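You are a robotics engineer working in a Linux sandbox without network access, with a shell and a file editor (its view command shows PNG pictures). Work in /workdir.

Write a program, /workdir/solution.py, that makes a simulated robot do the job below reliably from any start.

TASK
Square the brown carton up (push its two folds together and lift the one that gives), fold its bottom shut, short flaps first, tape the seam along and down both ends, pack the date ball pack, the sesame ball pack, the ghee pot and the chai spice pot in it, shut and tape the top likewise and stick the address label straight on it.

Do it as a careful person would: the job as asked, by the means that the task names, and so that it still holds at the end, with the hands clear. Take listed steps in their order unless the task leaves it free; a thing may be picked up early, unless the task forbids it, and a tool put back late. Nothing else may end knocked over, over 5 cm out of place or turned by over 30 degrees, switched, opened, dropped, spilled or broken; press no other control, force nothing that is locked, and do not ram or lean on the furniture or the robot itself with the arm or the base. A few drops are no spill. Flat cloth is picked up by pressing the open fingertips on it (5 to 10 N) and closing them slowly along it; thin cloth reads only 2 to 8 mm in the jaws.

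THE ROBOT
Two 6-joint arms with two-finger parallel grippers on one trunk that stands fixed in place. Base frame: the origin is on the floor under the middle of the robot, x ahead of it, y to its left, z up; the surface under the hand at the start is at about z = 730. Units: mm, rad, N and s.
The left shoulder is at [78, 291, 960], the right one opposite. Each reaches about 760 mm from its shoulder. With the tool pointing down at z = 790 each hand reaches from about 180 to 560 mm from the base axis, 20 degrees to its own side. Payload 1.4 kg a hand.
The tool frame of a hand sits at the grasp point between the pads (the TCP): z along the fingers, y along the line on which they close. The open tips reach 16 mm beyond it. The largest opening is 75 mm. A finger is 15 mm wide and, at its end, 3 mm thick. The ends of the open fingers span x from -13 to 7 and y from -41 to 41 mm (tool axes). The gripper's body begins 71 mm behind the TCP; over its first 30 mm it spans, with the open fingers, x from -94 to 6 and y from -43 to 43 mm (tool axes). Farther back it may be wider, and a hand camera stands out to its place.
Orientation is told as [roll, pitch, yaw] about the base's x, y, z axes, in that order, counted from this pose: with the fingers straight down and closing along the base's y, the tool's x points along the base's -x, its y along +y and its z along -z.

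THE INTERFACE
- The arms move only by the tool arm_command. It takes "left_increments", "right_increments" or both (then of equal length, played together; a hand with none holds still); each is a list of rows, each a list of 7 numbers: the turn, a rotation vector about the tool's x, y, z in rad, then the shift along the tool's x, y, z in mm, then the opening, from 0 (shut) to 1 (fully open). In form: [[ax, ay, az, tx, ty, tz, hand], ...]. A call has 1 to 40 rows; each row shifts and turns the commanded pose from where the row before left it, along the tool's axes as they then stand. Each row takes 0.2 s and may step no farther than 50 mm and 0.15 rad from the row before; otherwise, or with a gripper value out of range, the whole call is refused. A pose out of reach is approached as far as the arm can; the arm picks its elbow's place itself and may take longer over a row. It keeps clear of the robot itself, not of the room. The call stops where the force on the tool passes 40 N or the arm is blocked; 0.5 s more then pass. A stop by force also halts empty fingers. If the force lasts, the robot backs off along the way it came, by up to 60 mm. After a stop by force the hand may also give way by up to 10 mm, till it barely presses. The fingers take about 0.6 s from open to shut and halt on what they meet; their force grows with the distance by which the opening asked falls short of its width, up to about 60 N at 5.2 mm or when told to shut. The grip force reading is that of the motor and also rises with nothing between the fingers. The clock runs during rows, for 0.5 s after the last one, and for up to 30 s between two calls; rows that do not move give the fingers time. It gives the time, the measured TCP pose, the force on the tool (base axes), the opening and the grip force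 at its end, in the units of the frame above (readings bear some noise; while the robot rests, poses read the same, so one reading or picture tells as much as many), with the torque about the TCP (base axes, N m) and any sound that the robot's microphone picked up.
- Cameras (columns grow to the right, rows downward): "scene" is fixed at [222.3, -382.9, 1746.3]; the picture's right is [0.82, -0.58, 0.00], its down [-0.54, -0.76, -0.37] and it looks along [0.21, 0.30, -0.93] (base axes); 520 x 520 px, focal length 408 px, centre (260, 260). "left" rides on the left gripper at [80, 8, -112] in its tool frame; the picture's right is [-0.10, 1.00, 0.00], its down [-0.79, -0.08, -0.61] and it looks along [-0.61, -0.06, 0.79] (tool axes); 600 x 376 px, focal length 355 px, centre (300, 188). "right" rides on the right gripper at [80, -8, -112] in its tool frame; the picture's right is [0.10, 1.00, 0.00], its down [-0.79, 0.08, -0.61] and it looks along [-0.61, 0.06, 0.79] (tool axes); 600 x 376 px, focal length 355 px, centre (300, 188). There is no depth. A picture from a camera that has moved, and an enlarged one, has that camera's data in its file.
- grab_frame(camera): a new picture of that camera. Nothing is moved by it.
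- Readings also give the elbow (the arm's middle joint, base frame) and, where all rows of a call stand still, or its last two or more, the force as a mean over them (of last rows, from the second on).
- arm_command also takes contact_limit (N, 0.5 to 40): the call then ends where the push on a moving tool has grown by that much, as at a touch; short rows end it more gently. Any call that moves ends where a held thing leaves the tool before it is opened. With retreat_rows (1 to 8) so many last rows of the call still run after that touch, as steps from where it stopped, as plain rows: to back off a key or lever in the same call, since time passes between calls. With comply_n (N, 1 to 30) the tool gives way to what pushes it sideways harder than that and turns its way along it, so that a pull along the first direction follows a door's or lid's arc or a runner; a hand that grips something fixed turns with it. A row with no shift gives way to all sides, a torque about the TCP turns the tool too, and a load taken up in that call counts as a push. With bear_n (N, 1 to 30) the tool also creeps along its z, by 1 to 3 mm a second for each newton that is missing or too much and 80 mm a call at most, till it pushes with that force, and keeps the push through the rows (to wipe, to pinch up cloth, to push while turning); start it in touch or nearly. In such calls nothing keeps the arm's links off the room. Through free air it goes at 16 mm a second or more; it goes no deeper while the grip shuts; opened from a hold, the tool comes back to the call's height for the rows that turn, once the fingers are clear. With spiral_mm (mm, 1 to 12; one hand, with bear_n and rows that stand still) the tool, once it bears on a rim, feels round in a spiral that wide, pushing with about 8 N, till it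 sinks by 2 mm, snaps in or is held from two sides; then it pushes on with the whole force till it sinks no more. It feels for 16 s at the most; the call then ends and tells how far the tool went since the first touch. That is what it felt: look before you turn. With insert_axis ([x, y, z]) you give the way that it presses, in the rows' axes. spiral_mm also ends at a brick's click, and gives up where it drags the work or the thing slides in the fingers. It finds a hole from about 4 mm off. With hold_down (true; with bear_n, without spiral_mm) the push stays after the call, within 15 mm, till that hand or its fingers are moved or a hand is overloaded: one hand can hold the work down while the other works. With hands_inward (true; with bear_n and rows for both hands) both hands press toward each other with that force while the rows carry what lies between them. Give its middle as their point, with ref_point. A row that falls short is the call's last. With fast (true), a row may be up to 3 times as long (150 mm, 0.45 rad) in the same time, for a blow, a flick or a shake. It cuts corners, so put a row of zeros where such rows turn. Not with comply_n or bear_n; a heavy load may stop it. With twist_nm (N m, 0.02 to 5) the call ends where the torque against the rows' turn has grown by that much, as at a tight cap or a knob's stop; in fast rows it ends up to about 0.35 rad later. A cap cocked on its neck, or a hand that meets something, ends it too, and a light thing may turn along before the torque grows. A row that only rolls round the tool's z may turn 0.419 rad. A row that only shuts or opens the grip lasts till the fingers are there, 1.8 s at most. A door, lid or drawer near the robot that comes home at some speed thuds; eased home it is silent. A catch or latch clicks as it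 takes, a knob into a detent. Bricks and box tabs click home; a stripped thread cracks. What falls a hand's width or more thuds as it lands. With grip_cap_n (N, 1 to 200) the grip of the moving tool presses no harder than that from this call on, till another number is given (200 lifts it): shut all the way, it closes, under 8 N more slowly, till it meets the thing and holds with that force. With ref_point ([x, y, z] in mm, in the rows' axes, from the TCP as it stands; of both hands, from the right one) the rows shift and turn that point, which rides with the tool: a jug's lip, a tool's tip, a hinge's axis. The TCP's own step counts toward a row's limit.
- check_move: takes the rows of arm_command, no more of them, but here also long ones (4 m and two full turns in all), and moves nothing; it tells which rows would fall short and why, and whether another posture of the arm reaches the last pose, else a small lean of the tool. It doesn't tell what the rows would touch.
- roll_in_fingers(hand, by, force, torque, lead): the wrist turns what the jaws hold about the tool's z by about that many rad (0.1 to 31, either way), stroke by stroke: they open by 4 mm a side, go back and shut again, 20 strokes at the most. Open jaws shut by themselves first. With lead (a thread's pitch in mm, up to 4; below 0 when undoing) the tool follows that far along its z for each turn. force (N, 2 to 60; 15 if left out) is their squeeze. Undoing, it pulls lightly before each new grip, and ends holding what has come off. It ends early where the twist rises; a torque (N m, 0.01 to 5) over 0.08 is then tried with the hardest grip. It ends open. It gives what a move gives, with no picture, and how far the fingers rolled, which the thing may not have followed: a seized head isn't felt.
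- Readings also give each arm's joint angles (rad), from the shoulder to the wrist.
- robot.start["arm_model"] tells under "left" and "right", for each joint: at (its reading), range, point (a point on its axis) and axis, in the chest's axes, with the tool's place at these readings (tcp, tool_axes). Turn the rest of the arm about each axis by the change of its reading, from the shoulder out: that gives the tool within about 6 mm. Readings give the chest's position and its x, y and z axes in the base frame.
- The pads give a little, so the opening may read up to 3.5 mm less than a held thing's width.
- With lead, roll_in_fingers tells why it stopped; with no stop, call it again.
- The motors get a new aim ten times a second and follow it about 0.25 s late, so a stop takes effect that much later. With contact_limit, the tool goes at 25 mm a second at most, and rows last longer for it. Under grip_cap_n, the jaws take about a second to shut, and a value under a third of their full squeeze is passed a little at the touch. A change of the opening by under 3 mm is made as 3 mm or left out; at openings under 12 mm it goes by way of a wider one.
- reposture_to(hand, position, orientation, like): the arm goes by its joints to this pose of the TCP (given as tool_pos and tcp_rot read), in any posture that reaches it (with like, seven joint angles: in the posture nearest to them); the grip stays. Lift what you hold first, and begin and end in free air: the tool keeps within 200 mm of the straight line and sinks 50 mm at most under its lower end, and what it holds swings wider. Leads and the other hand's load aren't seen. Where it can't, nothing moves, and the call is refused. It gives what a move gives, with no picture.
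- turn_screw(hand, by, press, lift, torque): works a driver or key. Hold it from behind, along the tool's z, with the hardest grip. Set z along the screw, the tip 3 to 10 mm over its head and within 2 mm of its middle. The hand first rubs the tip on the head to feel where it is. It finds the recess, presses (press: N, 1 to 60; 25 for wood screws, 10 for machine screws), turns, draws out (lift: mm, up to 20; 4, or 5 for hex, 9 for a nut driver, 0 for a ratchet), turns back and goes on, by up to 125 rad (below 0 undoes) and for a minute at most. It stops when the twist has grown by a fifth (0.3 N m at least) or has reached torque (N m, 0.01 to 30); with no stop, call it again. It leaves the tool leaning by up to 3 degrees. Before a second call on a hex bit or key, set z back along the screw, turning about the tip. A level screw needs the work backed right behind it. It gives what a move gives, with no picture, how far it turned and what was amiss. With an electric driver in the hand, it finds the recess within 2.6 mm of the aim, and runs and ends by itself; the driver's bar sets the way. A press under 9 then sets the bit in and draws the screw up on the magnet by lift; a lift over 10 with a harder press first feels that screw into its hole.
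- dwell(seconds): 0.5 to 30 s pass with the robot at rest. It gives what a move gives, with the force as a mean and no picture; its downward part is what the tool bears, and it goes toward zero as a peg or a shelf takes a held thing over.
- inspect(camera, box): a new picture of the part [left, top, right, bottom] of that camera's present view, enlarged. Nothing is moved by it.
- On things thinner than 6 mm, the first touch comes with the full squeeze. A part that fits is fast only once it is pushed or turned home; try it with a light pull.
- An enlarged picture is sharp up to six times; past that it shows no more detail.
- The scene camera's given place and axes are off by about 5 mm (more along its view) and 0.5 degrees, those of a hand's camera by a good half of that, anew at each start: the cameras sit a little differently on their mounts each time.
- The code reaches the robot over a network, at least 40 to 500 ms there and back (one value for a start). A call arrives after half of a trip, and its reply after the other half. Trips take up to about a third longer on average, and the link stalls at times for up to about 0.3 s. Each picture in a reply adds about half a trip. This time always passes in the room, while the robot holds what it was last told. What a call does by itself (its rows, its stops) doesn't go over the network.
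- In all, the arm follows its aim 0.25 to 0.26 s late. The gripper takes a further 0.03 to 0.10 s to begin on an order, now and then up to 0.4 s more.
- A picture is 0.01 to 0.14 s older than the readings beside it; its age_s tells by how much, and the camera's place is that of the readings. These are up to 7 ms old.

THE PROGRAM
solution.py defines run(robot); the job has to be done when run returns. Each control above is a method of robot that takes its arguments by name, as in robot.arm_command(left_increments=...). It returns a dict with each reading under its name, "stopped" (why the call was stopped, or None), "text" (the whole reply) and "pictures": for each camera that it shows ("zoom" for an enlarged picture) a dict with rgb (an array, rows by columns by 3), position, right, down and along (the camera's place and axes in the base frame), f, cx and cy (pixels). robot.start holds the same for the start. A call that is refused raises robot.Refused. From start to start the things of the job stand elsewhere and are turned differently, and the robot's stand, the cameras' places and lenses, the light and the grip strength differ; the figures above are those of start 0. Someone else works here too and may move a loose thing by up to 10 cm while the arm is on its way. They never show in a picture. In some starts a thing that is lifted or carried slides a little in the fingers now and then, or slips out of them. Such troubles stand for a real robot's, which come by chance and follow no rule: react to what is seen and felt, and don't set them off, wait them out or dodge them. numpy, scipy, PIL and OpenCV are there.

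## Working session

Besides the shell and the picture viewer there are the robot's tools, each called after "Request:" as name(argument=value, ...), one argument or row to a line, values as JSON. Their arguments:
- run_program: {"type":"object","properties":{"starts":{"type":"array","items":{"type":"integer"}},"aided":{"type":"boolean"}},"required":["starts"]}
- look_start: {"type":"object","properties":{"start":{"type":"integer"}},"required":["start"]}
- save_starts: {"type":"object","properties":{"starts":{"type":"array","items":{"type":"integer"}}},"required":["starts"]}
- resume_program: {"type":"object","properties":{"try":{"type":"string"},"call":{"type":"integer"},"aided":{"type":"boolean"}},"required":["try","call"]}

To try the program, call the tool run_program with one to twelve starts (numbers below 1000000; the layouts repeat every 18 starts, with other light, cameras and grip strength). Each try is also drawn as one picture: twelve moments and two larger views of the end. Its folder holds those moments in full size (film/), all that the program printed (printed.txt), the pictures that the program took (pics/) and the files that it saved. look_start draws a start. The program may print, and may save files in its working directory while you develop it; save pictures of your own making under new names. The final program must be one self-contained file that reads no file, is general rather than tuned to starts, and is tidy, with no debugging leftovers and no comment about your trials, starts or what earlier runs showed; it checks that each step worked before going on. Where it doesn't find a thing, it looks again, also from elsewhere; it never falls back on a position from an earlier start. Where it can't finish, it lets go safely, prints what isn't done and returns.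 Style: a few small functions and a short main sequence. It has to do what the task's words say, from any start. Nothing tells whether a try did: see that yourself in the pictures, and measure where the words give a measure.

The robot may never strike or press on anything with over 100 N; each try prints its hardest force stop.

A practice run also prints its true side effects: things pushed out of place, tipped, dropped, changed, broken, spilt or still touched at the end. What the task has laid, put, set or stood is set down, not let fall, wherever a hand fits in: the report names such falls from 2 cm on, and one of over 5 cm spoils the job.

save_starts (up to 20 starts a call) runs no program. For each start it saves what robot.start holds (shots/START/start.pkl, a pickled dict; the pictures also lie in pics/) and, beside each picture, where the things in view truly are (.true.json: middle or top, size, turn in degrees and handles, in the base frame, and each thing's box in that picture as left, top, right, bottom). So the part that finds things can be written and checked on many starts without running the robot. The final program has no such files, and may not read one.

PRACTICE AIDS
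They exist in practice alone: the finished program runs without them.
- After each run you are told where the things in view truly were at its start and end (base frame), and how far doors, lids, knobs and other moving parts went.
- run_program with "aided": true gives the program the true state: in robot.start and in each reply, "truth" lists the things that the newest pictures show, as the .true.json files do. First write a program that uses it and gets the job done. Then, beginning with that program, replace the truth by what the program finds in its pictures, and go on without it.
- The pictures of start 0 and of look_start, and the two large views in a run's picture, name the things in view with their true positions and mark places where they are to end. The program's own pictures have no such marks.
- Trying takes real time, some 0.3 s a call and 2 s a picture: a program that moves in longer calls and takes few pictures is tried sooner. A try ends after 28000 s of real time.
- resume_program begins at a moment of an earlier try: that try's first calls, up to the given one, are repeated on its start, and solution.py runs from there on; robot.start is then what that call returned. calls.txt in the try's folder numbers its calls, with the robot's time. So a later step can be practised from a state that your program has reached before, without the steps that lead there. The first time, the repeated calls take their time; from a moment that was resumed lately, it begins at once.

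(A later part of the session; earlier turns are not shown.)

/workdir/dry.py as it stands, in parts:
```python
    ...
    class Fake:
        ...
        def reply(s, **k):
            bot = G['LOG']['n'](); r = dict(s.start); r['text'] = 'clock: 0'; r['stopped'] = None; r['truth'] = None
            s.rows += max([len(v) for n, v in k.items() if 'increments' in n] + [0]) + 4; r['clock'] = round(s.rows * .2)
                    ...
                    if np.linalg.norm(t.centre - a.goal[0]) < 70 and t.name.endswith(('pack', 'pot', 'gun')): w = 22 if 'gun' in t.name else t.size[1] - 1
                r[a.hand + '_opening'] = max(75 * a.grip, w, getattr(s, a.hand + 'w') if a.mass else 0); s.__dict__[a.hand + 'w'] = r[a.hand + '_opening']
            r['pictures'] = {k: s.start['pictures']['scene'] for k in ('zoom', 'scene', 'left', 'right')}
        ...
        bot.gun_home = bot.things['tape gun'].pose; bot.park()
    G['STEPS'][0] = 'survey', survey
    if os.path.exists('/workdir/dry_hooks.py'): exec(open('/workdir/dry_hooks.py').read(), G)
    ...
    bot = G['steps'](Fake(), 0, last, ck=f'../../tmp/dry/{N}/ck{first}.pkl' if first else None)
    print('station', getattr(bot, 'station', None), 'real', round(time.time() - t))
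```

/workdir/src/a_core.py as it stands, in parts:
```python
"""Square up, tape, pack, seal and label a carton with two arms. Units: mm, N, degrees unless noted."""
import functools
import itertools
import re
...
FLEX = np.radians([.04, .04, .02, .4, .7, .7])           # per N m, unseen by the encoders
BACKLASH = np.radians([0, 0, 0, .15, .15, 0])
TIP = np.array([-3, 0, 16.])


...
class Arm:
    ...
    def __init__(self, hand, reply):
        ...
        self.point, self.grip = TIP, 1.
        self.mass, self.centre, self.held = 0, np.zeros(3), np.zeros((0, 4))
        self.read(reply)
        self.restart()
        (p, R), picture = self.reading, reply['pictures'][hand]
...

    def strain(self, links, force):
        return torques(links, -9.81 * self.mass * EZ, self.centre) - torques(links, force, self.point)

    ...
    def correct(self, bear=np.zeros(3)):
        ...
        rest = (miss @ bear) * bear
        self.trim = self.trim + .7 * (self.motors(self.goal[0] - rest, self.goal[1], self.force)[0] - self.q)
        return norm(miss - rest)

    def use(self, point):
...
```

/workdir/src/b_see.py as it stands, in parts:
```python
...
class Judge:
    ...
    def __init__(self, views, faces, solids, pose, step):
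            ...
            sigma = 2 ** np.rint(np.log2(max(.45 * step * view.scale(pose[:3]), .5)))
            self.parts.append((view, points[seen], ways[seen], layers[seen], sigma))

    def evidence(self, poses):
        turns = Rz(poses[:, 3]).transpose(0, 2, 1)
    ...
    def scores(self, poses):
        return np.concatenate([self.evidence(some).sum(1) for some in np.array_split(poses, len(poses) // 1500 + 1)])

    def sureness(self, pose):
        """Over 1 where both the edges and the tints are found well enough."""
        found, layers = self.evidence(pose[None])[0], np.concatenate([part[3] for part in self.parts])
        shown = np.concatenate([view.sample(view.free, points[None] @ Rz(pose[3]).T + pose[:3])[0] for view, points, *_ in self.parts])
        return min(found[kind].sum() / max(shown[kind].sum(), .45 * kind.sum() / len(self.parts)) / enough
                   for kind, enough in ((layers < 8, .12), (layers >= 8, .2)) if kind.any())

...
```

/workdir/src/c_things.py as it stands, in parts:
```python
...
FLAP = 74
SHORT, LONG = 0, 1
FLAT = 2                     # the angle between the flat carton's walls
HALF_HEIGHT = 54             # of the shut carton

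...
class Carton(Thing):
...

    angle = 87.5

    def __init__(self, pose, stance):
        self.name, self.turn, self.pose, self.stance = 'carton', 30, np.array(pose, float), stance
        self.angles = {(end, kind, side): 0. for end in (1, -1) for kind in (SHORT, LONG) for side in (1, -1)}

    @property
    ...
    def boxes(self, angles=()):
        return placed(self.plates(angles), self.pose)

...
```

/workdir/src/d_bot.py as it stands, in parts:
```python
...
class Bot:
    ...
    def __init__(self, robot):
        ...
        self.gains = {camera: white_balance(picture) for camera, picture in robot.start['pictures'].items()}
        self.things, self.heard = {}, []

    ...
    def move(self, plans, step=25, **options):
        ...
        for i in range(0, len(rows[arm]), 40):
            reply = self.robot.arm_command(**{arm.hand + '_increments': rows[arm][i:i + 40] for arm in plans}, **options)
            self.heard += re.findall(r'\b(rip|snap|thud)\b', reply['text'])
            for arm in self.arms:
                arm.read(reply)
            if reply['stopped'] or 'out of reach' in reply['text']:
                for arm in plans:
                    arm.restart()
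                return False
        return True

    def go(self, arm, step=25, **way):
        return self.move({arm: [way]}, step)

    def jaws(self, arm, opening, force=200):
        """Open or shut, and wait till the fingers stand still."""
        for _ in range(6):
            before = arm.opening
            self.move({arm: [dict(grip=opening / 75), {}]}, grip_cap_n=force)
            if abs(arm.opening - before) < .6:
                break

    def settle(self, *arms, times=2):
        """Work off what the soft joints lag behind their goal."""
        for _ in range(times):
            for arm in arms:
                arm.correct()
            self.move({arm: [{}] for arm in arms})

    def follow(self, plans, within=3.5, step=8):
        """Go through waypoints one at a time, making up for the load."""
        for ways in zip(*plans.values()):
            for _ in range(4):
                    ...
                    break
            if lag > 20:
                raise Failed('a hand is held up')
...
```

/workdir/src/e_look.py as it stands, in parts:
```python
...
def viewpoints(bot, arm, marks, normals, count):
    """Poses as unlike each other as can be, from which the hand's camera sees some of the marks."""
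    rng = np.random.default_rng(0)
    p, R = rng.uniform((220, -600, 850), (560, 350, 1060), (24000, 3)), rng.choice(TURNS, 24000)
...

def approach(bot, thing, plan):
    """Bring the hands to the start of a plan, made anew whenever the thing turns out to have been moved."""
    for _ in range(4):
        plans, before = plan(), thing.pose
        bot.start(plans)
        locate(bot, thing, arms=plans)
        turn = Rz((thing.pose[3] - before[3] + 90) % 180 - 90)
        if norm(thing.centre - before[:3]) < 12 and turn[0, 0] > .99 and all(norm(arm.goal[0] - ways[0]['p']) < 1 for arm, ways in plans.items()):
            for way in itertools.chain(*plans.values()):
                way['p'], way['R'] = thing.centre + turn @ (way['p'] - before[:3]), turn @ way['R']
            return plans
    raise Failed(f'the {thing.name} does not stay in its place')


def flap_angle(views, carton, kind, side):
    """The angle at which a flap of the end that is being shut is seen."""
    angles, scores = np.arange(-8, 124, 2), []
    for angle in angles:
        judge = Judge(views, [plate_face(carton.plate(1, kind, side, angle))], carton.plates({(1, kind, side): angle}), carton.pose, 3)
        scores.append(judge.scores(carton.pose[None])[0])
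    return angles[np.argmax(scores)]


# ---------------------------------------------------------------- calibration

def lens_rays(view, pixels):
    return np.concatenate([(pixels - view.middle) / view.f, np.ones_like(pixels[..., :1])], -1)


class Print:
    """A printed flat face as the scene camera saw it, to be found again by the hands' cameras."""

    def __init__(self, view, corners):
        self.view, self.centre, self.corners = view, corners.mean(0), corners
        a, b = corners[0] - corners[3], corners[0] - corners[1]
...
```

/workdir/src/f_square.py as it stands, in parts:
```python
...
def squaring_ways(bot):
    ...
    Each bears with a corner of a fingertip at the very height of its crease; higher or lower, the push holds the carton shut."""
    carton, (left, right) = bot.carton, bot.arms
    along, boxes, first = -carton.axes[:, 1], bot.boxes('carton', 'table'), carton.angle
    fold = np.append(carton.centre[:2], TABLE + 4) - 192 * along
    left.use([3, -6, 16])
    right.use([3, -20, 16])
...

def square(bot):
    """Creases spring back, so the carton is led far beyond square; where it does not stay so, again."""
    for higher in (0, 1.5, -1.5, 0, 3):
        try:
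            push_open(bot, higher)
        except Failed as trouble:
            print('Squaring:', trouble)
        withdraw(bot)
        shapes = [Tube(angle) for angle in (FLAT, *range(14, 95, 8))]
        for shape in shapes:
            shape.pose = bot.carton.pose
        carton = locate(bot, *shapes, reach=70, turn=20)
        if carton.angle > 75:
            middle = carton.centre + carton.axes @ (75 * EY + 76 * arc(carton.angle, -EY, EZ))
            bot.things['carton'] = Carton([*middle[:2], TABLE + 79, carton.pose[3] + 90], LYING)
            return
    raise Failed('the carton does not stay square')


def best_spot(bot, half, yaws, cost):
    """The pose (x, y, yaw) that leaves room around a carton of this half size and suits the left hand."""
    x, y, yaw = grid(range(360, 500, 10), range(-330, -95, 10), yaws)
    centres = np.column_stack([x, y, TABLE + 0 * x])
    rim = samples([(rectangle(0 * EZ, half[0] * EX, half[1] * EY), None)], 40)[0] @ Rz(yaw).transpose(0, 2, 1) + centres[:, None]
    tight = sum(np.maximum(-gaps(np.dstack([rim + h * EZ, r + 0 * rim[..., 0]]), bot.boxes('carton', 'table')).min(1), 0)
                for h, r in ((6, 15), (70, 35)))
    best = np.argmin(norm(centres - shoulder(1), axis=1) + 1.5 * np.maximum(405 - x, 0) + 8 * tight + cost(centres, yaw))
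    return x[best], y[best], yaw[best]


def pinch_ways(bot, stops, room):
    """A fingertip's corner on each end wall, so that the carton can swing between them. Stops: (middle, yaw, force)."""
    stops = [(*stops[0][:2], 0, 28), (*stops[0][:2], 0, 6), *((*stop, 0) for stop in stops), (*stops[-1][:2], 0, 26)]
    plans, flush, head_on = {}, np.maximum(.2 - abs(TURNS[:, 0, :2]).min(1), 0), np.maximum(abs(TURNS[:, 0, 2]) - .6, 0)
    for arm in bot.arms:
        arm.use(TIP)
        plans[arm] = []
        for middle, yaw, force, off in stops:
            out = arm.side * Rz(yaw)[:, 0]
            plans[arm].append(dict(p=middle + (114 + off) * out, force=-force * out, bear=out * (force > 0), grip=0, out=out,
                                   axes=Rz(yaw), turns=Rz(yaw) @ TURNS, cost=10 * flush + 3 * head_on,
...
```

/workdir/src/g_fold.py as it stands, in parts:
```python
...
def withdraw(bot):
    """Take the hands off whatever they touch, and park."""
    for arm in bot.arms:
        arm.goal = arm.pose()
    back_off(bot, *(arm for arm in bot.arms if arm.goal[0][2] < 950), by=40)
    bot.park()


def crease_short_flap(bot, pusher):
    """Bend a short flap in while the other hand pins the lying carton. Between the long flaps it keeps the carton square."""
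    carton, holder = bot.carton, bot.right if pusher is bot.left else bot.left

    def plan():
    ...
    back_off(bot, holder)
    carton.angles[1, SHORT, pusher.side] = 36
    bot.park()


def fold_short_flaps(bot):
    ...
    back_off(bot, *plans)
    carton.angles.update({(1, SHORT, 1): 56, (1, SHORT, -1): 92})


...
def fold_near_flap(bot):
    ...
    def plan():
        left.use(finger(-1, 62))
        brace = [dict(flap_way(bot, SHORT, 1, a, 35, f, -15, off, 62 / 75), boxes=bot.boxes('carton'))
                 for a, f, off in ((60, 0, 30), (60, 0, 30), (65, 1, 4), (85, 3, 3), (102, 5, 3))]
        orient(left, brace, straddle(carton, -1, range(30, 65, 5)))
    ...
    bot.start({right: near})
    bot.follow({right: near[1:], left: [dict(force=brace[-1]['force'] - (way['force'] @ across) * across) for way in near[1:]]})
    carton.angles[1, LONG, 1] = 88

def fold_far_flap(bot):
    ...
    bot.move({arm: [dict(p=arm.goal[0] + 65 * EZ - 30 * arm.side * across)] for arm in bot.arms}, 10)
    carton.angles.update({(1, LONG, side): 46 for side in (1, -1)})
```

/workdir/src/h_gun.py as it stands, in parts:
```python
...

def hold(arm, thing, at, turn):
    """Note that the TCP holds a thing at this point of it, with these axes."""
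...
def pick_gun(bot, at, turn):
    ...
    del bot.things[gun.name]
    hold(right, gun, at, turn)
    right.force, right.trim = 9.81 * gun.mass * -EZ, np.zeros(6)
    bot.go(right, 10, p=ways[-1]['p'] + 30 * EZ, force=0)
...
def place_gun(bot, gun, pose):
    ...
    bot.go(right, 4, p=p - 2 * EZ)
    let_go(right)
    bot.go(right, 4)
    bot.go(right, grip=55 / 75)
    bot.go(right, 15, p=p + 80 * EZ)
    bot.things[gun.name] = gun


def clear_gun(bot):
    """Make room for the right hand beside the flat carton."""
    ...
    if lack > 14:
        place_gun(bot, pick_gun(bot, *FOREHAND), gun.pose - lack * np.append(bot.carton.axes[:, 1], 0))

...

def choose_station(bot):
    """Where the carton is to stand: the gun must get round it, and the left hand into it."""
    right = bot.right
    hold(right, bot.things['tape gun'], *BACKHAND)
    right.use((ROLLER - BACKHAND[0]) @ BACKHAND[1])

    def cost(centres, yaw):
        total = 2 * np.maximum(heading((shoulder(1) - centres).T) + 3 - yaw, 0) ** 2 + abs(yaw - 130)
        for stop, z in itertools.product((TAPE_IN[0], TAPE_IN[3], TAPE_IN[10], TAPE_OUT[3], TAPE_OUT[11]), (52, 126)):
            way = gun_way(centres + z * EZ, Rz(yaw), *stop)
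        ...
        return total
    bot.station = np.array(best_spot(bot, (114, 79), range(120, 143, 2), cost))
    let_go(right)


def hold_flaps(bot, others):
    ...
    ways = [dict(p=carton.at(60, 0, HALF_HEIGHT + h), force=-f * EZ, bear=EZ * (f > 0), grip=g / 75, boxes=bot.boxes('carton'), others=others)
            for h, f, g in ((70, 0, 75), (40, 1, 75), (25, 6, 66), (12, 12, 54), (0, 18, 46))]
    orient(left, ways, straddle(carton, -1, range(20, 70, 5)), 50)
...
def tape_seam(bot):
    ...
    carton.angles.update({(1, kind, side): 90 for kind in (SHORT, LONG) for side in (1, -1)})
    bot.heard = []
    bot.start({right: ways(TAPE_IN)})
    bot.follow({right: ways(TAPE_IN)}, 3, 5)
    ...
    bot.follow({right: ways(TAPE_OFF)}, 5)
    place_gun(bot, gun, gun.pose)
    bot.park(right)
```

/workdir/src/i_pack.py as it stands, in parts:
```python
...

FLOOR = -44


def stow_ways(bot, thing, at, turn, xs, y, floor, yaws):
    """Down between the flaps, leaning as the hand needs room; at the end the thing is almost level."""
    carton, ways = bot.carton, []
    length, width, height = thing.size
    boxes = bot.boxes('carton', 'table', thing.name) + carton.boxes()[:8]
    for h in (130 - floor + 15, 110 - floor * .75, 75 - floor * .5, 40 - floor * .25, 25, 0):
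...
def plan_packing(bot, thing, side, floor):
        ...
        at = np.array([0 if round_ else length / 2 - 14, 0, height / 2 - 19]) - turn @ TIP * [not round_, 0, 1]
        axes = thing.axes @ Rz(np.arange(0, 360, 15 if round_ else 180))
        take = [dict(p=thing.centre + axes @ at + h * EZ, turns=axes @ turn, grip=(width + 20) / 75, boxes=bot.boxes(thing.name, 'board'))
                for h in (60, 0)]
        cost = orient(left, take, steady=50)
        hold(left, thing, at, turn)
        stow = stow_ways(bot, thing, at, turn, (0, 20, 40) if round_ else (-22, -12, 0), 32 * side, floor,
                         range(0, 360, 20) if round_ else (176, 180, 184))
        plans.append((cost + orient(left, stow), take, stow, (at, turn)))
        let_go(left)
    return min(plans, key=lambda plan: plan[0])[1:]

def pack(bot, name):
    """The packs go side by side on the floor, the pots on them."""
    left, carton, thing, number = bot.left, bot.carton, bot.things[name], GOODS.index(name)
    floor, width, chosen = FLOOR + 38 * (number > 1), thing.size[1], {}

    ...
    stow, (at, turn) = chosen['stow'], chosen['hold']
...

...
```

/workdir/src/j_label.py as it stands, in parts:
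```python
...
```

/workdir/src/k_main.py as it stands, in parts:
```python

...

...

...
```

```bash
cd /workdir && rm -rf old/src2 && cp -r src old/src2 && cat > /tmp/e1.py <<'E'
from ed import sub
# ---- arm
sub('a', """BACKLASH = np.radians([0, 0, 0, .15, .15, 0])
""", """BACKLASH = np.radians([0, 0, 0, .15, .15, 0])
MOST_TRIM = np.array([3, 4, 3, 1.2, 1.2, .6]) / STIFFNESS
""")
sub('a', """        self.mass, self.centre, self.held = 0, np.zeros(3), np.zeros((0, 4))
        self.read(reply)
""", """        self.empty()
        self.read(reply)
""")
sub('a', """    def strain(self, links, force):
""", """    def hold(self, thing, at, turn):
        \"\"\"Note that the TCP holds a thing at this point of it, with these axes.\"\"\"
        balls = thing.balls()
        self.load, self.grasp = thing, (at, turn)
        self.held = np.column_stack([(balls[:, :3] - at) @ turn, balls[:, 3]])
        self.mass, self.centre = thing.mass, (thing.heavy - at) @ turn

    def empty(self):
        self.load, self.held, self.mass, self.centre = None, np.zeros((0, 4)), 0, np.zeros(3)

    def strain(self, links, force):
""")
sub('a', """        self.trim = self.trim + .7 * (self.motors(self.goal[0] - rest, self.goal[1], self.force)[0] - self.q)
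""", """        trim = self.trim + .7 * (self.motors(self.goal[0] - rest, self.goal[1], self.force)[0] - self.q)
        self.trim = trim / max(1, abs(trim / MOST_TRIM).max())
""")
# ---- seeing
sub('b', """            self.parts.append((view, points[seen], ways[seen], layers[seen], sigma))
""", """            self.parts.append((view, points[seen], ways[seen], layers[seen], sigma))
        self.tinted = np.concatenate([part[3] for part in self.parts]) >= 8
""")
sub('b', """        return np.concatenate([self.evidence(some).sum(1) for some in np.array_split(poses, len(poses) // 1500 + 1)])
""", """        \"\"\"A wrong tint counts more than a missing edge.\"\"\"
        batches = map(self.evidence, np.array_split(poses, len(poses) // 1500 + 1))
        return np.concatenate([found.sum(1) + 3 * np.minimum(found[:, self.tinted], 0).sum(1) for found in batches])
""")
sub('b', """        found, layers = self.evidence(pose[None])[0], np.concatenate([part[3] for part in self.parts])
""", """        found = self.evidence(pose[None])[0]
""")
sub('b', "((layers < 8, .12), (layers >= 8, .2))", "((~self.tinted, .12), (self.tinted, .2))")
# ---- things
sub('c', """    angle = 87.5

    def __init__(self, pose, stance):
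        self.name, self.turn, self.pose, self.stance = 'carton', 30, np.array(pose, float), stance
        self.angles = {(end, kind, side): 0. for end in (1, -1) for kind in (SHORT, LONG) for side in (1, -1)}
""", """    def __init__(self, spot, stance, angle, angles):
        self.name, self.turn, self.stance, self.angle, self.angles = 'carton', 30, stance, angle, dict(angles)
        low = min(corners[:, 2].min() for corners, _ in self.faces) - 2.5 * abs(stance[2, 1])
        self.pose = np.array([*spot[:2], TABLE - low, spot[-1]])

    def like(self, **changes):
        return Carton(**dict(spot=self.pose, stance=self.stance, angle=self.angle, angles=self.angles) | changes)
""")
sub('c', """SHORT, LONG = 0, 1
""", """SHORT, LONG = 0, 1
FLAPS = list(itertools.product((1, -1), (SHORT, LONG), (1, -1)))             # end, kind, side
""")
# ---- motion
sub('d', "self.things, self.heard = {}, []", "self.things, self.heard, self.tries = {}, [], 0")
sub('d', """            reply = self.robot.arm_command(**{arm.hand + '_increments': rows[arm][i:i + 40] for arm in plans}, **options)
            self.heard += re.findall(r'\\b(rip|snap|thud)\\b', reply['text'])
            for arm in self.arms:
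                arm.read(reply)
            if reply['stopped'] or 'out of reach' in reply['text']:
                for arm in plans:
                    arm.restart()
                return False
        return True
""", """            reply = self.robot.arm_command(**{arm.hand + '_increments': rows[arm][i:i + 40] for arm in plans}, **options)
            if not self.heed(reply, plans):
                return False
        return True

    def heed(self, reply, moved):
        \"\"\"Take in a reply. A stop resets the commands of both arms, so one that only held still takes its load up again.\"\"\"
        self.heard += re.findall(r'\\b(rip|snap)\\b', reply['text'])
        short = reply['stopped'] or 'out of reach' in reply['text']
        for arm in self.arms:
            arm.read(reply)
            if short and arm in moved:
                arm.restart()
            elif reply['stopped']:
                arm.command = arm.reading
        for arm in self.arms:
            if arm.load and (arm.opening < 10 or arm in moved and 'left the tool' in reply['text']):
                raise Failed(f'the {self.note_release(arm).name} has slipped from the fingers')
            if arm.load and reply['stopped'] and arm not in moved:
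                self.go(arm)
        return not short

    def note_release(self, arm):
        \"\"\"What the hand held now lies under it.\"\"\"
        thing, (at, turn), (tcp, R) = arm.load, arm.grasp, arm.tool()
        axes = R @ turn.T
        thing.pose = np.r_[(tcp - axes @ at)[:2], thing.pose[2], heading(axes[:, 0])]
        self.things[thing.name] = thing
        arm.empty()
        return thing
""")
sub('d', "if lag > 20:", "if lag > 28:")
# ---- looking
sub('e', "rng = np.random.default_rng(0)", "rng = np.random.default_rng(bot.tries)")
s = open('src/e_look.py').read()
a, b = s.index('def approach('), s.index('# ---------------------------------------------------------------- calibration')
s = s[:a] + '''def approach(bot, thing, plan):
    """Bring the hands to the start of a plan, made anew whenever the thing turns out to have been moved."""
    confirmed = False
    for _ in range(4):
        plans, before = plan(), thing.pose
        bot.start(plans)
        there = glance(bot, [thing], plans, 110, None) or confirmed
        if not there:
            locate(bot, thing)
        turn = Rz((thing.pose[3] - before[3] + 90) % 180 - 90)
        confirmed = norm(thing.centre - before[:3]) < 15 and turn[0, 0] > .99
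        if there and confirmed:
            for way in itertools.chain(*plans.values()):
                way['p'], way['R'] = thing.centre + turn @ (way['p'] - before[:3]), turn @ way['R']
            bot.move({arm: ways[:1] for arm, ways in plans.items()})
            return plans
    raise Failed(f'the {thing.name} does not stay in its place')


def read_flaps(bot, kind, *angles):
    """Look at which of these angles the two upper flaps of a kind stand; in doubt, at the one that is expected."""
    bot.park()
    carton = locate(bot, bot.carton)

    def score(flap, angle):
        judges = (Judge(bot.views, [plate_face(carton.plate(*flap, a))], carton.plates({flap: a}), carton.pose, 3)
                  for a in range(angle - 5, angle + 5, 3))
        return max((judge.evidence(carton.pose[None]) - .06).sum() for judge in judges) + .7 * (angle == carton.angles[flap])
    for flap in (1, kind, 1), (1, kind, -1):
        carton.angles[flap] = max(angles, key=functools.partial(score, flap))
    return {side: carton.angles[1, kind, side] for side in (1, -1)}


''' + s[b:]
open('src/e_look.py', 'w').write(s)
E
python3 /tmp/e1.py; python3 /tmp/fa.py 2>&1 | tail -1; python3 -c "import sys; print(sys.version)"; grep -n "def \|Carton" /tmp/st.py
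```

```text
AttributeError: 'Carton' object has no attribute 'angle'. Did you mean: 'angles'?
3.13.15 (main, Aug  5 2026, 12:25:43) [GCC 15.3.0]
5:def truth_of(thing, pose, truth):
13:        if not isinstance(thing, Carton) or not truth: continue
```

```bash
cd /workdir && cat > /tmp/e2.py <<'E'
from ed import sub
s = open('src/f_square.py').read()
a = s.index('def square(bot):')
s = s[:a] + '''def square(bot):
    """Creases spring back, so the carton is led far beyond square."""
    if bot.tries:
        read_tube(bot)
    if bot.carton.angle < 75:
        push_open(bot, (0, 1.5, -1.5, 0, 3)[bot.tries])
        withdraw(bot)
        read_tube(bot)
    tube = bot.carton
    if tube.angle < 75:
        raise Failed('it does not stay square')
    middle = tube.centre + tube.axes @ (75 * EY + 76 * arc(tube.angle, -EY, EZ))
    bot.things['carton'] = Carton([*middle[:2], tube.pose[3] + 90], LYING, 87.5, dict.fromkeys(FLAPS, 0))


def read_tube(bot):
    shapes = [Tube(angle) for angle in (FLAT, *range(14, 95, 8))]
    for shape in shapes:
        shape.pose = bot.carton.pose
    locate(bot, *shapes, reach=70, turn=20)


def best_spot(bot, half, yaws, cost, nearest=405):
    """The spot (x, y, yaw) that leaves room around a carton of this half size and suits the left hand."""
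    x, y, yaw = grid(range(310, 500, 10), range(-330, -95, 10), yaws)
    centres = np.column_stack([x, y, TABLE + 0 * x])
    rim = samples([(rectangle(0 * EZ, half[0] * EX, half[1] * EY), None)], 40)[0] @ Rz(yaw).transpose(0, 2, 1) + centres[:, None]
    tight = sum(np.maximum(-gaps(np.dstack([rim + h * EZ, r + 0 * rim[..., 0]]), bot.boxes('carton', 'table')).min(1), 0)
                for h, r in ((6, 15), (70, 35)))
    cramped = 1.5 * np.maximum(nearest - x, 0) + 1000 * (x < nearest - 45)
    best = np.argmin(norm(centres - shoulder(1), axis=1) + cramped + 8 * tight + cost(centres, yaw))
    return np.array([x[best], y[best], yaw[best]])


def pinch_ways(bot, stops, room, twist):
    """A fingertip's corner on each end wall, so that the carton can swing between them. Stops: (middle, yaw, force)."""
    stops = [(*stops[0][:2], 0, 28), (*stops[0][:2], 0, 6), *((*stop, 0) for stop in stops), (*stops[-1][:2], 0, 26)]
    plans, flush, head_on = {}, np.maximum(.2 - abs(TURNS[:, 0, :2]).min(1), 0), np.maximum(abs(TURNS[:, 0, 2]) - .6, 0)
    for arm in bot.arms:
        arm.use(TIP)
        plans[arm] = []
        for middle, yaw, force, off in stops:
            out = arm.side * Rz(yaw)[:, 0]
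            plans[arm].append(dict(p=middle + (114 + off) * out - arm.side * twist * EZ, force=-force * out, bear=out * (force > 0),
                                   grip=0, out=out, axes=Rz(yaw), turns=Rz(yaw) @ TURNS, cost=10 * flush + 3 * head_on,
                                   boxes=bot.boxes('carton') + [box(middle, (220, *room), Rz(yaw))]))
    for way in itertools.chain(*orient_pair(plans, steady=40).values()):
        way['p'] = way['p'] + way['R'] @ (np.sign(way['out'] @ way['R']) * [6, 3, 0])
    return plans


def lead(bot, stops, room, twist=0):
    """Pinch the carton, the right finger higher by twice the twist, and lead it through the stops that its pose gives."""
    plans = approach(bot, bot.carton, lambda: pinch_ways(bot, stops(bot.carton), room, twist))
    bot.follow({arm: ways[1:2] for arm, ways in plans.items()}, 1.5)
    gain, spans = 1, []
    for pair in list(zip(*plans.values()))[2:-1]:
        held = bot.move({arm: [dict(way, force=gain * way['force'])] for arm, way in zip(plans, pair)}, 6)
        spans.append(norm(bot.left.pose()[0] - bot.right.pose()[0]))
        if not held or spans[-1] < spans[0] - 10:
            break
        torque, lever = np.vstack([arm.effort(-way['out']) for arm, way in zip(plans, pair)]).T
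        gain = np.clip(gain + .6 * (1 - torque @ lever / (lever @ lever) / norm(pair[0]['force'])), .6, 1.5)
    for off in (1, 26):
        bot.move({arm: [dict(p=way['p'] + off * way['out'], force=0)] for arm, way in zip(plans, pair)}, 6)


def between(a, b, count, force=PINCH):
    return [(pose[:3], pose[3], force) for pose in np.linspace(a, b, count)]


def drag(bot, spot, room=(160, 260), force=PINCH, twist=0):
    """Slide the carton over the table."""
    goal = bot.carton.like(spot=spot)
    lead(bot, lambda carton: between(carton.pose, goal.pose, 3 + int(abs(spot[2] - carton.pose[3]) / 12), force), room, twist)
    bot.things['carton'] = goal
    bot.park()


def lay_ready(bot):
    """Bring the lying carton to where both hands can work on it. A twisted pinch keeps it from falling flat again."""
    spot = best_spot(bot, (114, 126), range(85, 126, 8), lambda centres, yaw: abs(yaw - 110))
    drag(bot, spot, (255, 160), twist=10 + 5 * bot.tries)
    if locate(bot, *(bot.carton.like(angle=angle) for angle in range(88, 40, -10)), reach=50, turn=15).angle < 75:
        raise Failed('it has gone out of square')


def stand_stops(bot, carton):
    """Lift the lying carton toward the end that is to be up, and set it down as it hangs."""
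    (x, y, yaw), shut = bot.station, carton.angles[-1, LONG, 1] > 0
    offset, hang = (36, 88) if shut else (28, 154)
    start = np.append(carton.at(0, 0, offset), carton.pose[3])
    over = np.array([x, y, TABLE + np.hypot(hang, 77) + 12, yaw])
    high = np.r_[carton.at(0, 0, offset - 15)[:2], over[2] + 5, start[3]]
    return between(start, high, 5) + between(high, over, 4)[1:] + [(np.array([x, y, TABLE + hang + h]), yaw, 4) for h in (12, -1)]


def turn_stops(bot, carton):
    """Lift the carton below and beside its middle: its shut end swings down, and lands on an edge."""
    x, y, yaw = bot.station
    start, side = np.append(carton.at(0, 16, 36), carton.pose[3]), Rz(yaw)[:, 1]
    edge = np.array([x, y, TABLE]) - 78 * side
    landing = [edge + 130 * arc(a, EZ, side) + h * EZ for a, h in ((8, 22), (12, -1), (24, -2), (36, -2), (46, -2))]
    high = start + [0, 0, 78, 0]
    return between(start, high, 5) + between(high, np.r_[landing[0][:2], high[2], yaw], 3)[1:] + [(p, yaw, PINCH) for p in landing]


def stand(bot):
    """Stand the carton at its station, with the end up that is to be shut."""
    before = bot.carton.stance
    lead(bot, functools.partial(turn_stops if before[2, 2] < -.5 else stand_stops, bot), (290, 290))
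    shapes = [bot.carton.like(spot=bot.station, stance=stance) for stance in (np.eye(3), before, LYING, LYING.T)]
    bot.things['carton'] = shapes[0]
    bot.park()
    if locate(bot, *shapes, reach=90) is not shapes[0]:
        raise Failed('it does not stand that way up')


def turn_over(bot):
    """From here on the top is the end that is being shut."""
    carton = bot.carton
    if carton.angles[1, LONG, 1]:
        bot.things['carton'] = carton.like(stance=Rx(180), angle=180 - carton.angle, angles={flap: 90 * (flap[0] < 0) for flap in FLAPS})
    stand(bot)


def bring(bot, spot, loose=1):
    """See to it that the standing carton is at a spot."""
    for slack in (loose, loose, 1.7 * loose):
        bot.park()
        miss = spot - locate(bot, bot.carton).pose[[0, 1, 3]]
        if norm(miss[:2]) < 18 * slack and abs(miss[2]) < 4 * slack:
            return
        drag(bot, spot + np.clip(miss, -3, 3), force=PINCH + sum(is_packed(bot, name) for name in GOODS))
    raise Failed('the carton does not go to its place')
'''
open('src/f_square.py', 'w').write(s)

# ---- folding
sub('g', '''def crease_short_flap(bot, pusher):
    """Bend a short flap in while the other hand pins the lying carton. Between the long flaps it keeps the carton square."""
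    carton, holder = bot.carton, bot.right if pusher is bot.left else bot.left
''', '''def crease_short_flap(bot, side):
    """Bend a short flap in while the other hand pins the lying carton. Between the long flaps it keeps the carton square."""
    carton, (pusher, holder) = bot.carton, bot.arms[::side]
''')
sub('g', """    carton.angles[1, SHORT, pusher.side] = 36
    bot.park()
""", """    carton.angle, carton.angles[1, SHORT, side] = 86, 36
    if not read_flaps(bot, SHORT, 0, 36)[side]:
        raise Failed('the flap has not bent')
""")
sub('g', """    carton.angles.update({(1, SHORT, 1): 56, (1, SHORT, -1): 92})
""", """    carton.angle = np.clip(carton.angle, 87.5, 92.5)
    carton.angles.update({(1, SHORT, 1): 58, (1, SHORT, -1): 94})
    seen = read_flaps(bot, SHORT, 0, 36, 58, 94)
    if seen[1] < 30 or seen[-1] < 90:
        raise Failed('a short flap does not stay down')
""")
sub('g', """        brace = [dict(flap_way(bot, SHORT, 1, a, 35, f, -15, off, 62 / 75), boxes=bot.boxes('carton'))
""", """        brace = [dict(flap_way(bot, SHORT, 1, a, 35, f, -15, off, 62 / 75), boxes=bot.boxes('carton'))
""")
sub('g', """left: [dict(force=brace[-1]['force'] - (way['force'] @ across) * across) for way in near[1:]]})""",
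 """
                left: [dict(force=brace[-1]['force'] - (way['force'] @ across) * across, bear=EZ) for way in near[1:]]})""")
sub('g', "near[1:], \n", "near[1:],\n")
sub('g', """    carton.angles.update({(1, LONG, side): 46 for side in (1, -1)})
""", """    carton.angles.update({(1, LONG, side): 48 for side in (1, -1)})


def fold_shut(bot):
    if not bot.carton.angles[1, LONG, 1]:
        bring(bot, bot.station, loose=2)
        fold_short_flaps(bot)
    fold_near_flap(bot)
    fold_far_flap(bot)
    if not all(read_flaps(bot, LONG, 0, 48).values()):
        raise Failed('a long flap has not folded')
    bot.heard = []
""")

# ---- picking
s = open('src/h_gun.py').read()
a, b = s.index('def hold(arm'), s.index('def clear_gun(')
s = s[:a] + '''def grasp(bot, arm, thing, at, turn, width, force=200):
    """Shut the fingers on a thing and lift it."""
    bot.jaws(arm, 0, force)
    if abs(arm.opening - width) > 5:
        bot.jaws(arm, width + 25)
        raise Failed(f'the {thing.name} is not in the fingers')
    del bot.things[thing.name]
    arm.hold(thing, at, turn)
    arm.taken, arm.force, arm.trim = arm.goal, -9.81 * thing.mass * EZ, np.zeros(6)
    bot.go(arm, 10, p=arm.taken[0] + 30 * EZ, force=0)
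    bot.go(arm, 20, p=arm.taken[0] + 85 * EZ)


def set_down(bot, arm, p, R):
    """Set what the hand holds on the table, with the TCP at this pose."""
    arm.use(np.zeros(3))
    bot.travel(arm, p + 70 * EZ, R)
    bot.follow({arm: [dict(p=p + 12 * EZ)]}, 1.5, 12)
    bot.go(arm, 4, p=p - 2 * EZ)
    bot.note_release(arm)
    bot.go(arm, 4)
    bot.jaws(arm, min(arm.opening + 30, 75))
    bot.go(arm, 15, p=p + 80 * EZ)


BUTT, ROLL, ROLLER = np.array([[-143, -16.5, 0], [35.5, 8.5, 0], [141.5, -50.5, 0]])
FOREHAND = np.array([-52, -16.5, -2]), Ry(-45) @ DOWN
BACKHAND = np.array([-44, -16.5, -2]), Ry(-14) @ Rz(180) @ DOWN


def pick_gun(bot, at, turn):
    right, gun = bot.right, bot.things['tape gun']
    right.use(np.zeros(3))
    ways = approach(bot, gun, lambda: {right: [dict(p=gun.centre + gun.axes @ at + h * EZ, R=gun.axes @ turn, grip=55 / 75)
                                               for h in (75, 25, 0)]})[right]
    bot.follow({right: ways[1:]}, 1.5, 12)
    grasp(bot, right, gun, at, turn, 21.5)


def move_gun(bot, pose):
    (at, turn), gun = FOREHAND, bot.things['tape gun']
    pick_gun(bot, at, turn)
    set_down(bot, bot.right, pose[:3] + Rz(pose[3]) @ at, Rz(pose[3]) @ turn)
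    miss = locate(bot, gun, arms=[bot.right]).pose - pose
    if norm(miss[:3]) > 25 or np.cos(np.radians(miss[3])) < .98:
        raise Failed('the tape gun does not lie as it was put')


''' + s[b:]
open('src/h_gun.py', 'w').write(s)
sub('h', "place_gun(bot, pick_gun(bot, *FOREHAND), gun.pose - lack", "move_gun(bot, gun.pose - lack")
sub('h', "        hold(right, gun, at, turn)\n        for h", "        right.hold(gun, at, turn)\n        for h")
sub('h', """    let_go(right)
    place_gun(bot, pick_gun(bot, *FOREHAND), np.append(centres[cost.argmin()], yaw[cost.argmin()]))


def return_gun(bot):
    place_gun(bot, pick_gun(bot, *FOREHAND), bot.gun_home)
""", """    right.empty()
    move_gun(bot, np.append(centres[cost.argmin()], yaw[cost.argmin()]))
""")
sub('h', '''def choose_station(bot):
    """Where the carton is to stand: the gun must get round it, and the left hand into it."""
    right = bot.right
    hold(right, bot.things['tape gun'], *BACKHAND)
''', '''def choose_spots(bot):
    """The station, where the gun gets round the carton, and the bay, where the left hand gets into it; if possible the same."""
    right = bot.right
    right.hold(bot.things['tape gun'], *BACKHAND)
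''')
sub('h', """    def cost(centres, yaw):
        total = 2 * np.maximum(heading((shoulder(1) - centres).T) + 3 - yaw, 0) ** 2 + abs(yaw - 130)
""", """    def askew(centres, yaw):
        return yaw - heading((shoulder(1) - centres).T) - 3

    def cost(centres, yaw):
        total = 2 * np.minimum(askew(centres, yaw), 0) ** 2 + abs(yaw - 130)
""")
sub('h', """    bot.station = np.array(best_spot(bot, (114, 79), range(120, 143, 2), cost))
    let_go(right)
""", """    bot.station = bot.bay = best_spot(bot, (114, 79), range(120, 143, 2), cost)
    right.empty()
    if norm(bot.station[:2] - shoulder(1)[:2]) > 600:
        bot.bay = best_spot(bot, (114, 79), range(110, 143, 2), lambda centres, yaw: askew(centres, yaw) ** 2, nearest=330)
""")
sub('h', "(12, 12, 54), (0, 18, 46))", "(12, 11, 54), (6, 14, 46))")
sub('h', """    carton, (left, right) = bot.carton, bot.arms
    bot.park(left)
    gun = pick_gun(bot, *BACKHAND)
""", """    bring(bot, bot.station)
    carton, (left, right) = bot.carton, bot.arms
    pick_gun(bot, *BACKHAND)
""")
sub('h', "    bot.heard = []\n", "")
sub('h', """    place_gun(bot, gun, gun.pose)
    bot.park(right)""", """    set_down(bot, right, *right.taken)
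    bot.park(right)
    if bot.heard.count('rip') < 16 or 'snap' not in bot.heard:
        raise Failed('the tape was not heard to run all the way')""")

# ---- packing
sub('i', """FLOOR = -44

""", '''FLOOR = -44


def is_packed(bot, name):
    return (abs((bot.things[name].centre - bot.carton.centre) @ bot.carton.axes)[:2] < WALLS).all()

''')
sub('i', """        axes = thing.axes @ Rz(np.arange(0, 360, 15 if round_ else 180))
        take = [dict(p=thing.centre + axes @ at + h * EZ, turns=axes @ turn, grip=(width + 20) / 75, boxes=bot.boxes(thing.name, 'board'))
                for h in (60, 0)]
        cost = orient(left, take, steady=50)
        hold(left, thing, at, turn)
""", """        way, lean, skew = grid(range(0, 360, 15), [0], [0]) if round_ else grid((0, 180), range(-24, 25, 8), range(-16, 17, 8))
        axes = thing.axes @ Rz(way)
        take = [dict(p=thing.centre + axes @ at + h * EZ, turns=axes @ Rx(lean) @ Rz(skew) @ turn, cost=abs(lean) / 8 + abs(skew) / 4,
                     grip=(width + 20) / 75, boxes=bot.boxes(thing.name, 'board')) for h in (60, 0)]
        cost = orient(left, take, steady=50)
        left.hold(thing, at, turn)
""")
sub('i', "        let_go(left)\n    return min", "        left.empty()\n    return min")
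sub('i', """    left, carton, thing, number = bot.left, bot.carton, bot.things[name], GOODS.index(name)
""", """    if is_packed(bot, name):
        return
    bring(bot, bot.bay)
    left, carton, thing, number = bot.left, bot.carton, bot.things[name], GOODS.index(name)
""")
s = open('src/i_pack.py').read()
a, b = s.index("    stow, (at, turn) = chosen"), s.index('def pull_packs(')
s = s[:a] + """    stow = chosen['stow']
    grasp(bot, left, thing, *chosen['hold'], width, 18)
    bot.travel(left, stow[0]['p'], stow[0]['R'])
    bot.follow({left: [dict(way, grip=0) for way in stow]}, 2.5, 12)
    if left.pose()[0][2] > left.goal[0][2] + 12:
        raise Failed(f'the {name} does not go down')
    bot.note_release(left).pose[2] = carton.centre[2] + floor + thing.size[2] / 2
    bot.jaws(left, width + 12)
    bot.follow({left: [dict(p=way['p'], R=way['R']) for way in stow[-2::-1]]}, 5, 12)


""" + s[b:]
open('src/i_pack.py', 'w').write(s)

# ---- label
sub('j', "    let_go(left)\n", "    left.empty()\n")
sub('j', """    back_off(bot, bot.right)
    bot.park()""", '''    back_off(bot, bot.right)
    find_label(bot)


def find_label(bot):
    """The turn of the label on the carton."""
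    bot.park()
    carton = locate(bot, bot.carton)
    label = Thing('label on the carton', 0, [box((0, 0, 0), (114, 76, 1))], [(rectangle(0 * EZ, 57 * EX, 38 * EY), 'white')])
    label.pose = np.append(carton.at(0, LABEL_SIDE, HALF_HEIGHT), carton.pose[3])
    return locate(bot, label, reach=40).pose[3] - carton.pose[3]


def check_label(bot):
    if abs(find_label(bot)) > 8:
        raise Failed('it is crooked')''')
sub('j', """    left, label, chosen = bot.left, bot.things['label'], {}
""", """    bring(bot, bot.station, loose=2)
    left, label, chosen = bot.left, bot.things['label'], {}
""")
open('src/k_main.py', 'w').write('''

# ---------------------------------------------------------------- the job

def recover(bot):
    """Take the hands off the work, put back what they hold, and park. Flaps that are not taped spring up again."""
    for arm in bot.arms:
        arm.goal = arm.pose()
    back_off(bot, *(arm for arm in bot.arms if arm.goal[0][2] < 1020), by=40)
    for arm in sorted(bot.arms, key=lambda arm: arm.mass):
        if arm.load:
            set_down(bot, arm, *arm.taken)
        bot.park(arm)
    if isinstance(bot.things.get('carton'), Carton):
        bot.carton.angles.update({flap: 48 for flap in ((1, LONG, 1), (1, LONG, -1)) if bot.carton.angles[flap] == 88})


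def attempt(bot, what, step):
    """Do a step, over again if its checks fail. False if it cannot be done."""
    for bot.tries in range(5):
        try:
            step(bot)
            return True
        except (Failed, bot.robot.Refused) as trouble:
            print(f'Trouble while trying to {what}: {trouble}')
        with contextlib.suppress(Failed, bot.robot.Refused):
            recover(bot)
    return False


STEPS = (
    ('find the things', survey),
    ('make room beside the carton', clear_gun),
    ('square the carton up', square),
    ('lay the tape gun ready', turn_gun),
    ('find room for the carton', choose_spots),
    ('lay the carton ready', lay_ready),
    ('crease the left short flap', lambda bot: crease_short_flap(bot, 1)),
    ('crease the right short flap', lambda bot: crease_short_flap(bot, -1)),
    ('stand the carton bottom up', stand),
    ('fold the bottom shut', fold_shut),
    ('tape the bottom', tape_seam),
    ('turn the carton over', turn_over),
    ('pack the date ball pack', lambda bot: pack(bot, 'date ball pack')),
    ('pack the sesame ball pack', lambda bot: pack(bot, 'sesame ball pack')),
    ('draw the packs clear of the flaps', pull_packs),
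    ('pack the ghee pot', lambda bot: pack(bot, 'ghee pot')),
    ('pack the chai spice pot', lambda bot: pack(bot, 'chai spice pot')),
    ('fold the top shut', fold_shut),
    ('tape the top', tape_seam),
    ('put the tape gun back', lambda bot: move_gun(bot, bot.gun_home)),
    ('stick the label on', stick_label),
    ('get the label straight', check_label),
)


def run(robot):
    bot = Bot(robot)
    for done, (what, step) in enumerate(STEPS):
        if not attempt(bot, what, step):
            print('Not done:', '; '.join(what for what, _ in STEPS[done:]))
            return
    print('The carton is packed, taped and labelled.')
''')
sub('a', 'import functools\n', 'import contextlib\nimport functools\n')
E
python3 /tmp/e2.py && grep -n "withdraw\|let_go\|hold(" src/[a-k]*.py
```

```text
src/a_core.py:200:    def hold(self, thing, at, turn):
src/f_square.py:107:        withdraw(bot)
src/g_fold.py:24:def withdraw(bot):
src/h_gun.py:12:    arm.hold(thing, at, turn)
src/h_gun.py:70:        right.hold(gun, at, turn)
src/h_gun.py:100:    right.hold(bot.things['tape gun'], *BACKHAND)
src/i_pack.py:43:        left.hold(thing, at, turn)
```

```bash
cd /workdir && cat > /tmp/e3.py <<'E'
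from ed import sub
sub('g', '''    """Take the hands off whatever they touch, and park."""
    for arm in bot.arms:
        arm.goal = arm.pose()
    back_off(bot, *(arm for arm in bot.arms if arm.goal[0][2] < 950), by=40)
    bot.park()
''', '''    """Take the hands off whatever they touch, put back what they hold, and park."""
    for arm in bot.arms:
        arm.goal = arm.pose()
    back_off(bot, *bot.arms, by=40)
    for arm in sorted(bot.arms, key=lambda arm: arm.mass):
        if arm.load:
            set_down(bot, arm, *arm.taken)
        bot.park(arm)
''')
s = open('src/k_main.py').read()
a, b = s.index('def recover('), s.index('def attempt(')
open('src/k_main.py', 'w').write((s[:a] + s[b:]).replace('recover(bot)', 'withdraw(bot)'))
sub('g', """        fold_short_flaps(bot)
    fold_near_flap(bot)
""", """        fold_short_flaps(bot)
    else:
        bot.carton.angles[1, LONG, 1] = 48
    fold_near_flap(bot)
""")
sub('c', """    def __init__(self, spot, stance, angle, angles):
        self.name, self.turn, self.stance, self.angle, self.angles = 'carton', 30, stance, angle, dict(angles)
""", """    name, turn = 'carton', 30

    def __init__(self, spot, stance, angle, angles, contents=()):
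        self.stance, self.angle, self.angles, self.contents = stance, angle, dict(angles), list(contents)
""")
sub('c', "angles=self.angles) | changes)", "angles=self.angles, contents=self.contents) | changes)")
sub('c', "return placed(self.plates(angles), self.pose)", "return placed(self.contents + self.plates(angles), self.pose)")
sub('f', "force=PINCH + sum(is_packed(bot, name) for name in GOODS))", "force=PINCH + len(bot.carton.contents))")
sub('i', '''def is_packed(bot, name):
    return (abs((bot.things[name].centre - bot.carton.centre) @ bot.carton.axes)[:2] < WALLS).all()
''', '''def count_in(bot, thing, floor):
    """Count a thing among the carton's contents if it was let go between its walls."""
    carton = bot.carton
    x, y, _ = (thing.centre - carton.centre) @ carton.axes
    if abs(x) < WALLS[0] and abs(y) < WALLS[1]:
        carton.contents.append(box((x, y, floor + thing.size[2] / 2), thing.size, carton.axes.T @ thing.axes))
        del bot.things[thing.name]
''')
sub('i', "boxes = bot.boxes('carton', 'table', thing.name) + carton.boxes()[:8]", "boxes = bot.boxes('carton', 'table', thing.name) + carton.boxes()[:-4]")
sub('i', """    if is_packed(bot, name):
        return
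    bring(bot, bot.bay)
    left, carton, thing, number = bot.left, bot.carton, bot.things[name], GOODS.index(name)
    floor, width, chosen = FLOOR + 38 * (number > 1), thing.size[1], {}
""", """    left, number, chosen = bot.left, GOODS.index(name), {}
    floor = FLOOR + 38 * (number > 1)
    if name in bot.things:
        count_in(bot, bot.things[name], floor)
    if name not in bot.things:
        return
    bring(bot, bot.bay)
    thing = locate(bot, bot.things[name])
    width = thing.size[1]
""")
sub('i', "    bot.note_release(left).pose[2] = carton.centre[2] + floor + thing.size[2] / 2\n", "    count_in(bot, bot.note_release(left), floor)\n")
sub('i', "boxes = bot.boxes('carton', 'table', *GOODS[:2]) + carton.boxes()[:8]", "boxes = bot.boxes('carton', 'table') + carton.boxes()[2:-4]")
sub('i', """    for name, side in zip(GOODS, (1, -1)):
        bot.things[name].pose = np.append(carton.at(8, 32 * side, FLOOR + 19), carton.pose[3])
""", """    carton.contents = [box((8, 32 * side, FLOOR + 19), 2 * half) for side, (_, half, _) in zip((1, -1), carton.contents)]
""")
# ---- harness
s = open('src/z_dev.py').read()
a = s.index('def steps(')
s = s[:a] + '''class Halt(Exception):
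    pass


def steps(robot, first=0, last=99, ck=None, pics=True, before=None):
    register()
    bot, first = restore(robot, ck) if ck else (Bot(Proxy(robot)), first)
    LOG['n'] = lambda: bot
    if before: before(bot)
    for k, (name, step) in list(enumerate(STEPS))[first:last + 1]:
        keep(bot, k); LOG.update(m=9, s=999, g=999, mw='', sw='', gw=''); t, n = time.process_time(), bot.robot.n

        def logged(bot):
            if bot.tries: keep(bot, f'{k}_{bot.tries}')
            try:
                step(bot)
            except Failed as e:
                print(f'  FAILED #{k} @{bot.robot.n}', e, [f'{f.name}:{f.lineno}' for f in traceback.extract_tb(e.__traceback__) if f.name not in ('<lambda>', '_')][1:], loud=True)
                show(bot, *bot.arms); peek(bot, f'f{bot.robot.n}')
                if bot.tries >= MOST_TRIES - 1: raise Halt
                raise
        try:
            ok = attempt(bot, name, logged)
        except Halt:
            ok = False
        except Exception:
            print(traceback.format_exc()[-700:], loud=True); ok = False
        flag = '<<<' if LOG['m'] < .03 or LOG['s'] < -6 or LOG['g'] < 3 else ''
        if VERBOSE >= 0 or flag or not ok:
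            print(f"#{k} {name} @{n} t{bot.robot.last.get('clock', 0):.0f} cpu {time.process_time() - t:.0f} m {LOG['m']:.2f}{LOG['mw'] * int(LOG['m'] < .06)} s {LOG['s']:.0f}{LOG['sw'] * int(LOG['s'] < 0)} g {LOG['g']:.0f}{LOG['gw'] * int(LOG['g'] < 10)} {flag}",
                  *([f'rips {bot.heard.count("rip")} snaps {bot.heard.count("snap")}'] if name.startswith('tape') else []))
        if pics and ok and k != 4: peek(bot, f's{k}')
        if not ok: break
    else:
        keep(bot, k + 1); print('END', k + 1, '@', bot.robot.n, loud=True)
    return bot


@wrap('read_flaps')
def _(old, bot, kind, *angles):
    if DRY:
        bot.park(); return {s: bot.carton.angles[1, kind, s] for s in (1, -1)}
    r = old(bot, kind, *angles); print('  flaps', kind, r); return r


@wrap('find_label')
def _(old, bot):
    r = old(bot); print('  label turn', round(r, 1)); return r
'''
s = s.replace("DRY, VERBOSE = False, 1", "DRY, VERBOSE, MOST_TRIES = False, 1, 3")
s = s.replace("pickle.dump((d, bot.robot.n, k), open(f'ck{k}.pkl', 'wb'))", "pickle.dump((d, bot.robot.n, int(str(k).split('_')[0])), open(f'ck{k}.pkl', 'wb'))")
s = s.replace("    if 'carton' in bot.things and not isinstance(bot.carton, Carton): bot.carton.__dict__.setdefault('angle', 2)\n", "")
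s = s.replace("return shapes[-2] if hasattr(shapes[0], 'angle') and len(shapes) > 1 else shapes[0]", "return shapes[-2] if isinstance(shapes[0], Tube) and len(shapes) > 1 else shapes[0]")
open('src/z_dev.py', 'w').write(s)
s = open('dry.py').read()
s = s.replace("G['STEPS'][0] = 'survey', survey", "G['STEPS'] = (('survey', survey), *G['STEPS'][1:]); G['MOST_TRIES'] = 1")
s = s.replace("r['text'] = 'clock: 0'", "r['text'] = 'clock: 0' + ' rip snap' * (bot.right.mass > 0 and len(bot.heard) < 40)")
s = s.replace("w, getattr(s, a.hand + 'w') if a.mass else 0)", "w, getattr(s, a.hand + 'w') if a.mass else 0)")
s = s.replace("print('station', getattr(bot, 'station', None),", "print('station', getattr(bot, 'station', None), getattr(bot, 'bay', None),")
open('dry.py', 'w').write(s)
E
python3 /tmp/e3.py && (V=0 python3 dry.py 0-30 1 > /tmp/d1.txt 2>&1 & V=-1 python3 dry.py 0-30 5 > /tmp/d2.txt 2>&1; wait; cat /tmp/d1.txt /tmp/d2.txt | cut -c1-220)
```

```text
=== layout 1
#0 survey @0 t9 cpu 0 m 0.14 s 999 g 67 
#1 make room beside the carton @2 t38 cpu 0 m 0.21 s 999 g 51 
#2 square the carton up @19 t120 cpu 1 m 0.10 s 13 g 30 
#3 lay the tape gun ready @54 t149 cpu 0 m 0.21 s 999 g 51 
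#4 find room for the carton @71 t149 cpu 2 m 9.00 s 999 g 999 
#5 lay the carton ready @71 t180 cpu 8 m 0.19 s 12 g 24 
#6 crease the left short flap @84 t236 cpu 6 m 0.09 s -1l[ 298 -113  787] g 25 
#7 crease the right short flap @107 t281 cpu 8 m 0.19 s 1 g 24 
#8 stand the carton bottom up @128 t332 cpu 16 m 0.07 s 12 g 25 
#9 fold the bottom shut @148 t485 cpu 25 m 0.12 s -4r[ 360 -193  914] g 21 
#10 tape the bottom @215 t640 cpu 6 m 0.19 s -4l[ 434 -157  911] g 26  rips 20 snaps 20
#11 turn the carton over @285 t689 cpu 21 m 0.19 s -1r[ 454 -350  813] g 11 
#12 pack the date ball pack @307 t765 cpu 9 m 0.15 s -4l[ 340 -246  770] g 15 
#13 pack the sesame ball pack @343 t810 cpu 1 m 0.19 s -2l[ 391 -208  799] g 28 
#14 draw the packs clear of the flaps @367 t830 cpu 0 m 0.38 s -6l[ 388 -258  758] g 34 <<<
#15 pack the ghee pot @380 t879 cpu 3 m 0.19 s 6 g 23 
#16 pack the chai spice pot @404 t924 cpu 3 m 0.19 s 7 g 35 
#17 fold the top shut @428 t1134 cpu 37 m 0.16 s -4l[235 -64 784] g 21 
#18 tape the top @511 t1292 cpu 5 m 0.12 s -16l[ 441 -161  837] g 26 <<< rips 20 snaps 20
#19 put the tape gun back @581 t1321 cpu 0 m 0.22 s 999 g 48 
  label turn 0.0
#20 stick the label on @598 t1437 cpu 12 m 0.19 s 7 g 21 
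  label turn 0.0
#21 get the label straight @651 t1437 cpu 0 m 9.00 s 999 g 999 
END 22 @ 651
station [ 410. -240.  120.] [ 330. -180.  124.] real 164
=== layout 5
#9 fold the bottom shut @131 t454 cpu 26 m -0.01r[ 501 -185  976] s -3r[389 -69 914] g 20 <<<
#14 draw the packs clear of the flaps @337 t769 cpu 0 m 0.20 s -6l[ 523 -170  758] g 33 <<<
  label turn 0.0
  label turn 0.0
END 22 @ 608
station [ 450. -100.  136.] [ 450. -100.  136.] real 161
```

```bash
cd /workdir; ./f.sh 30
```

```text
(no output)
```

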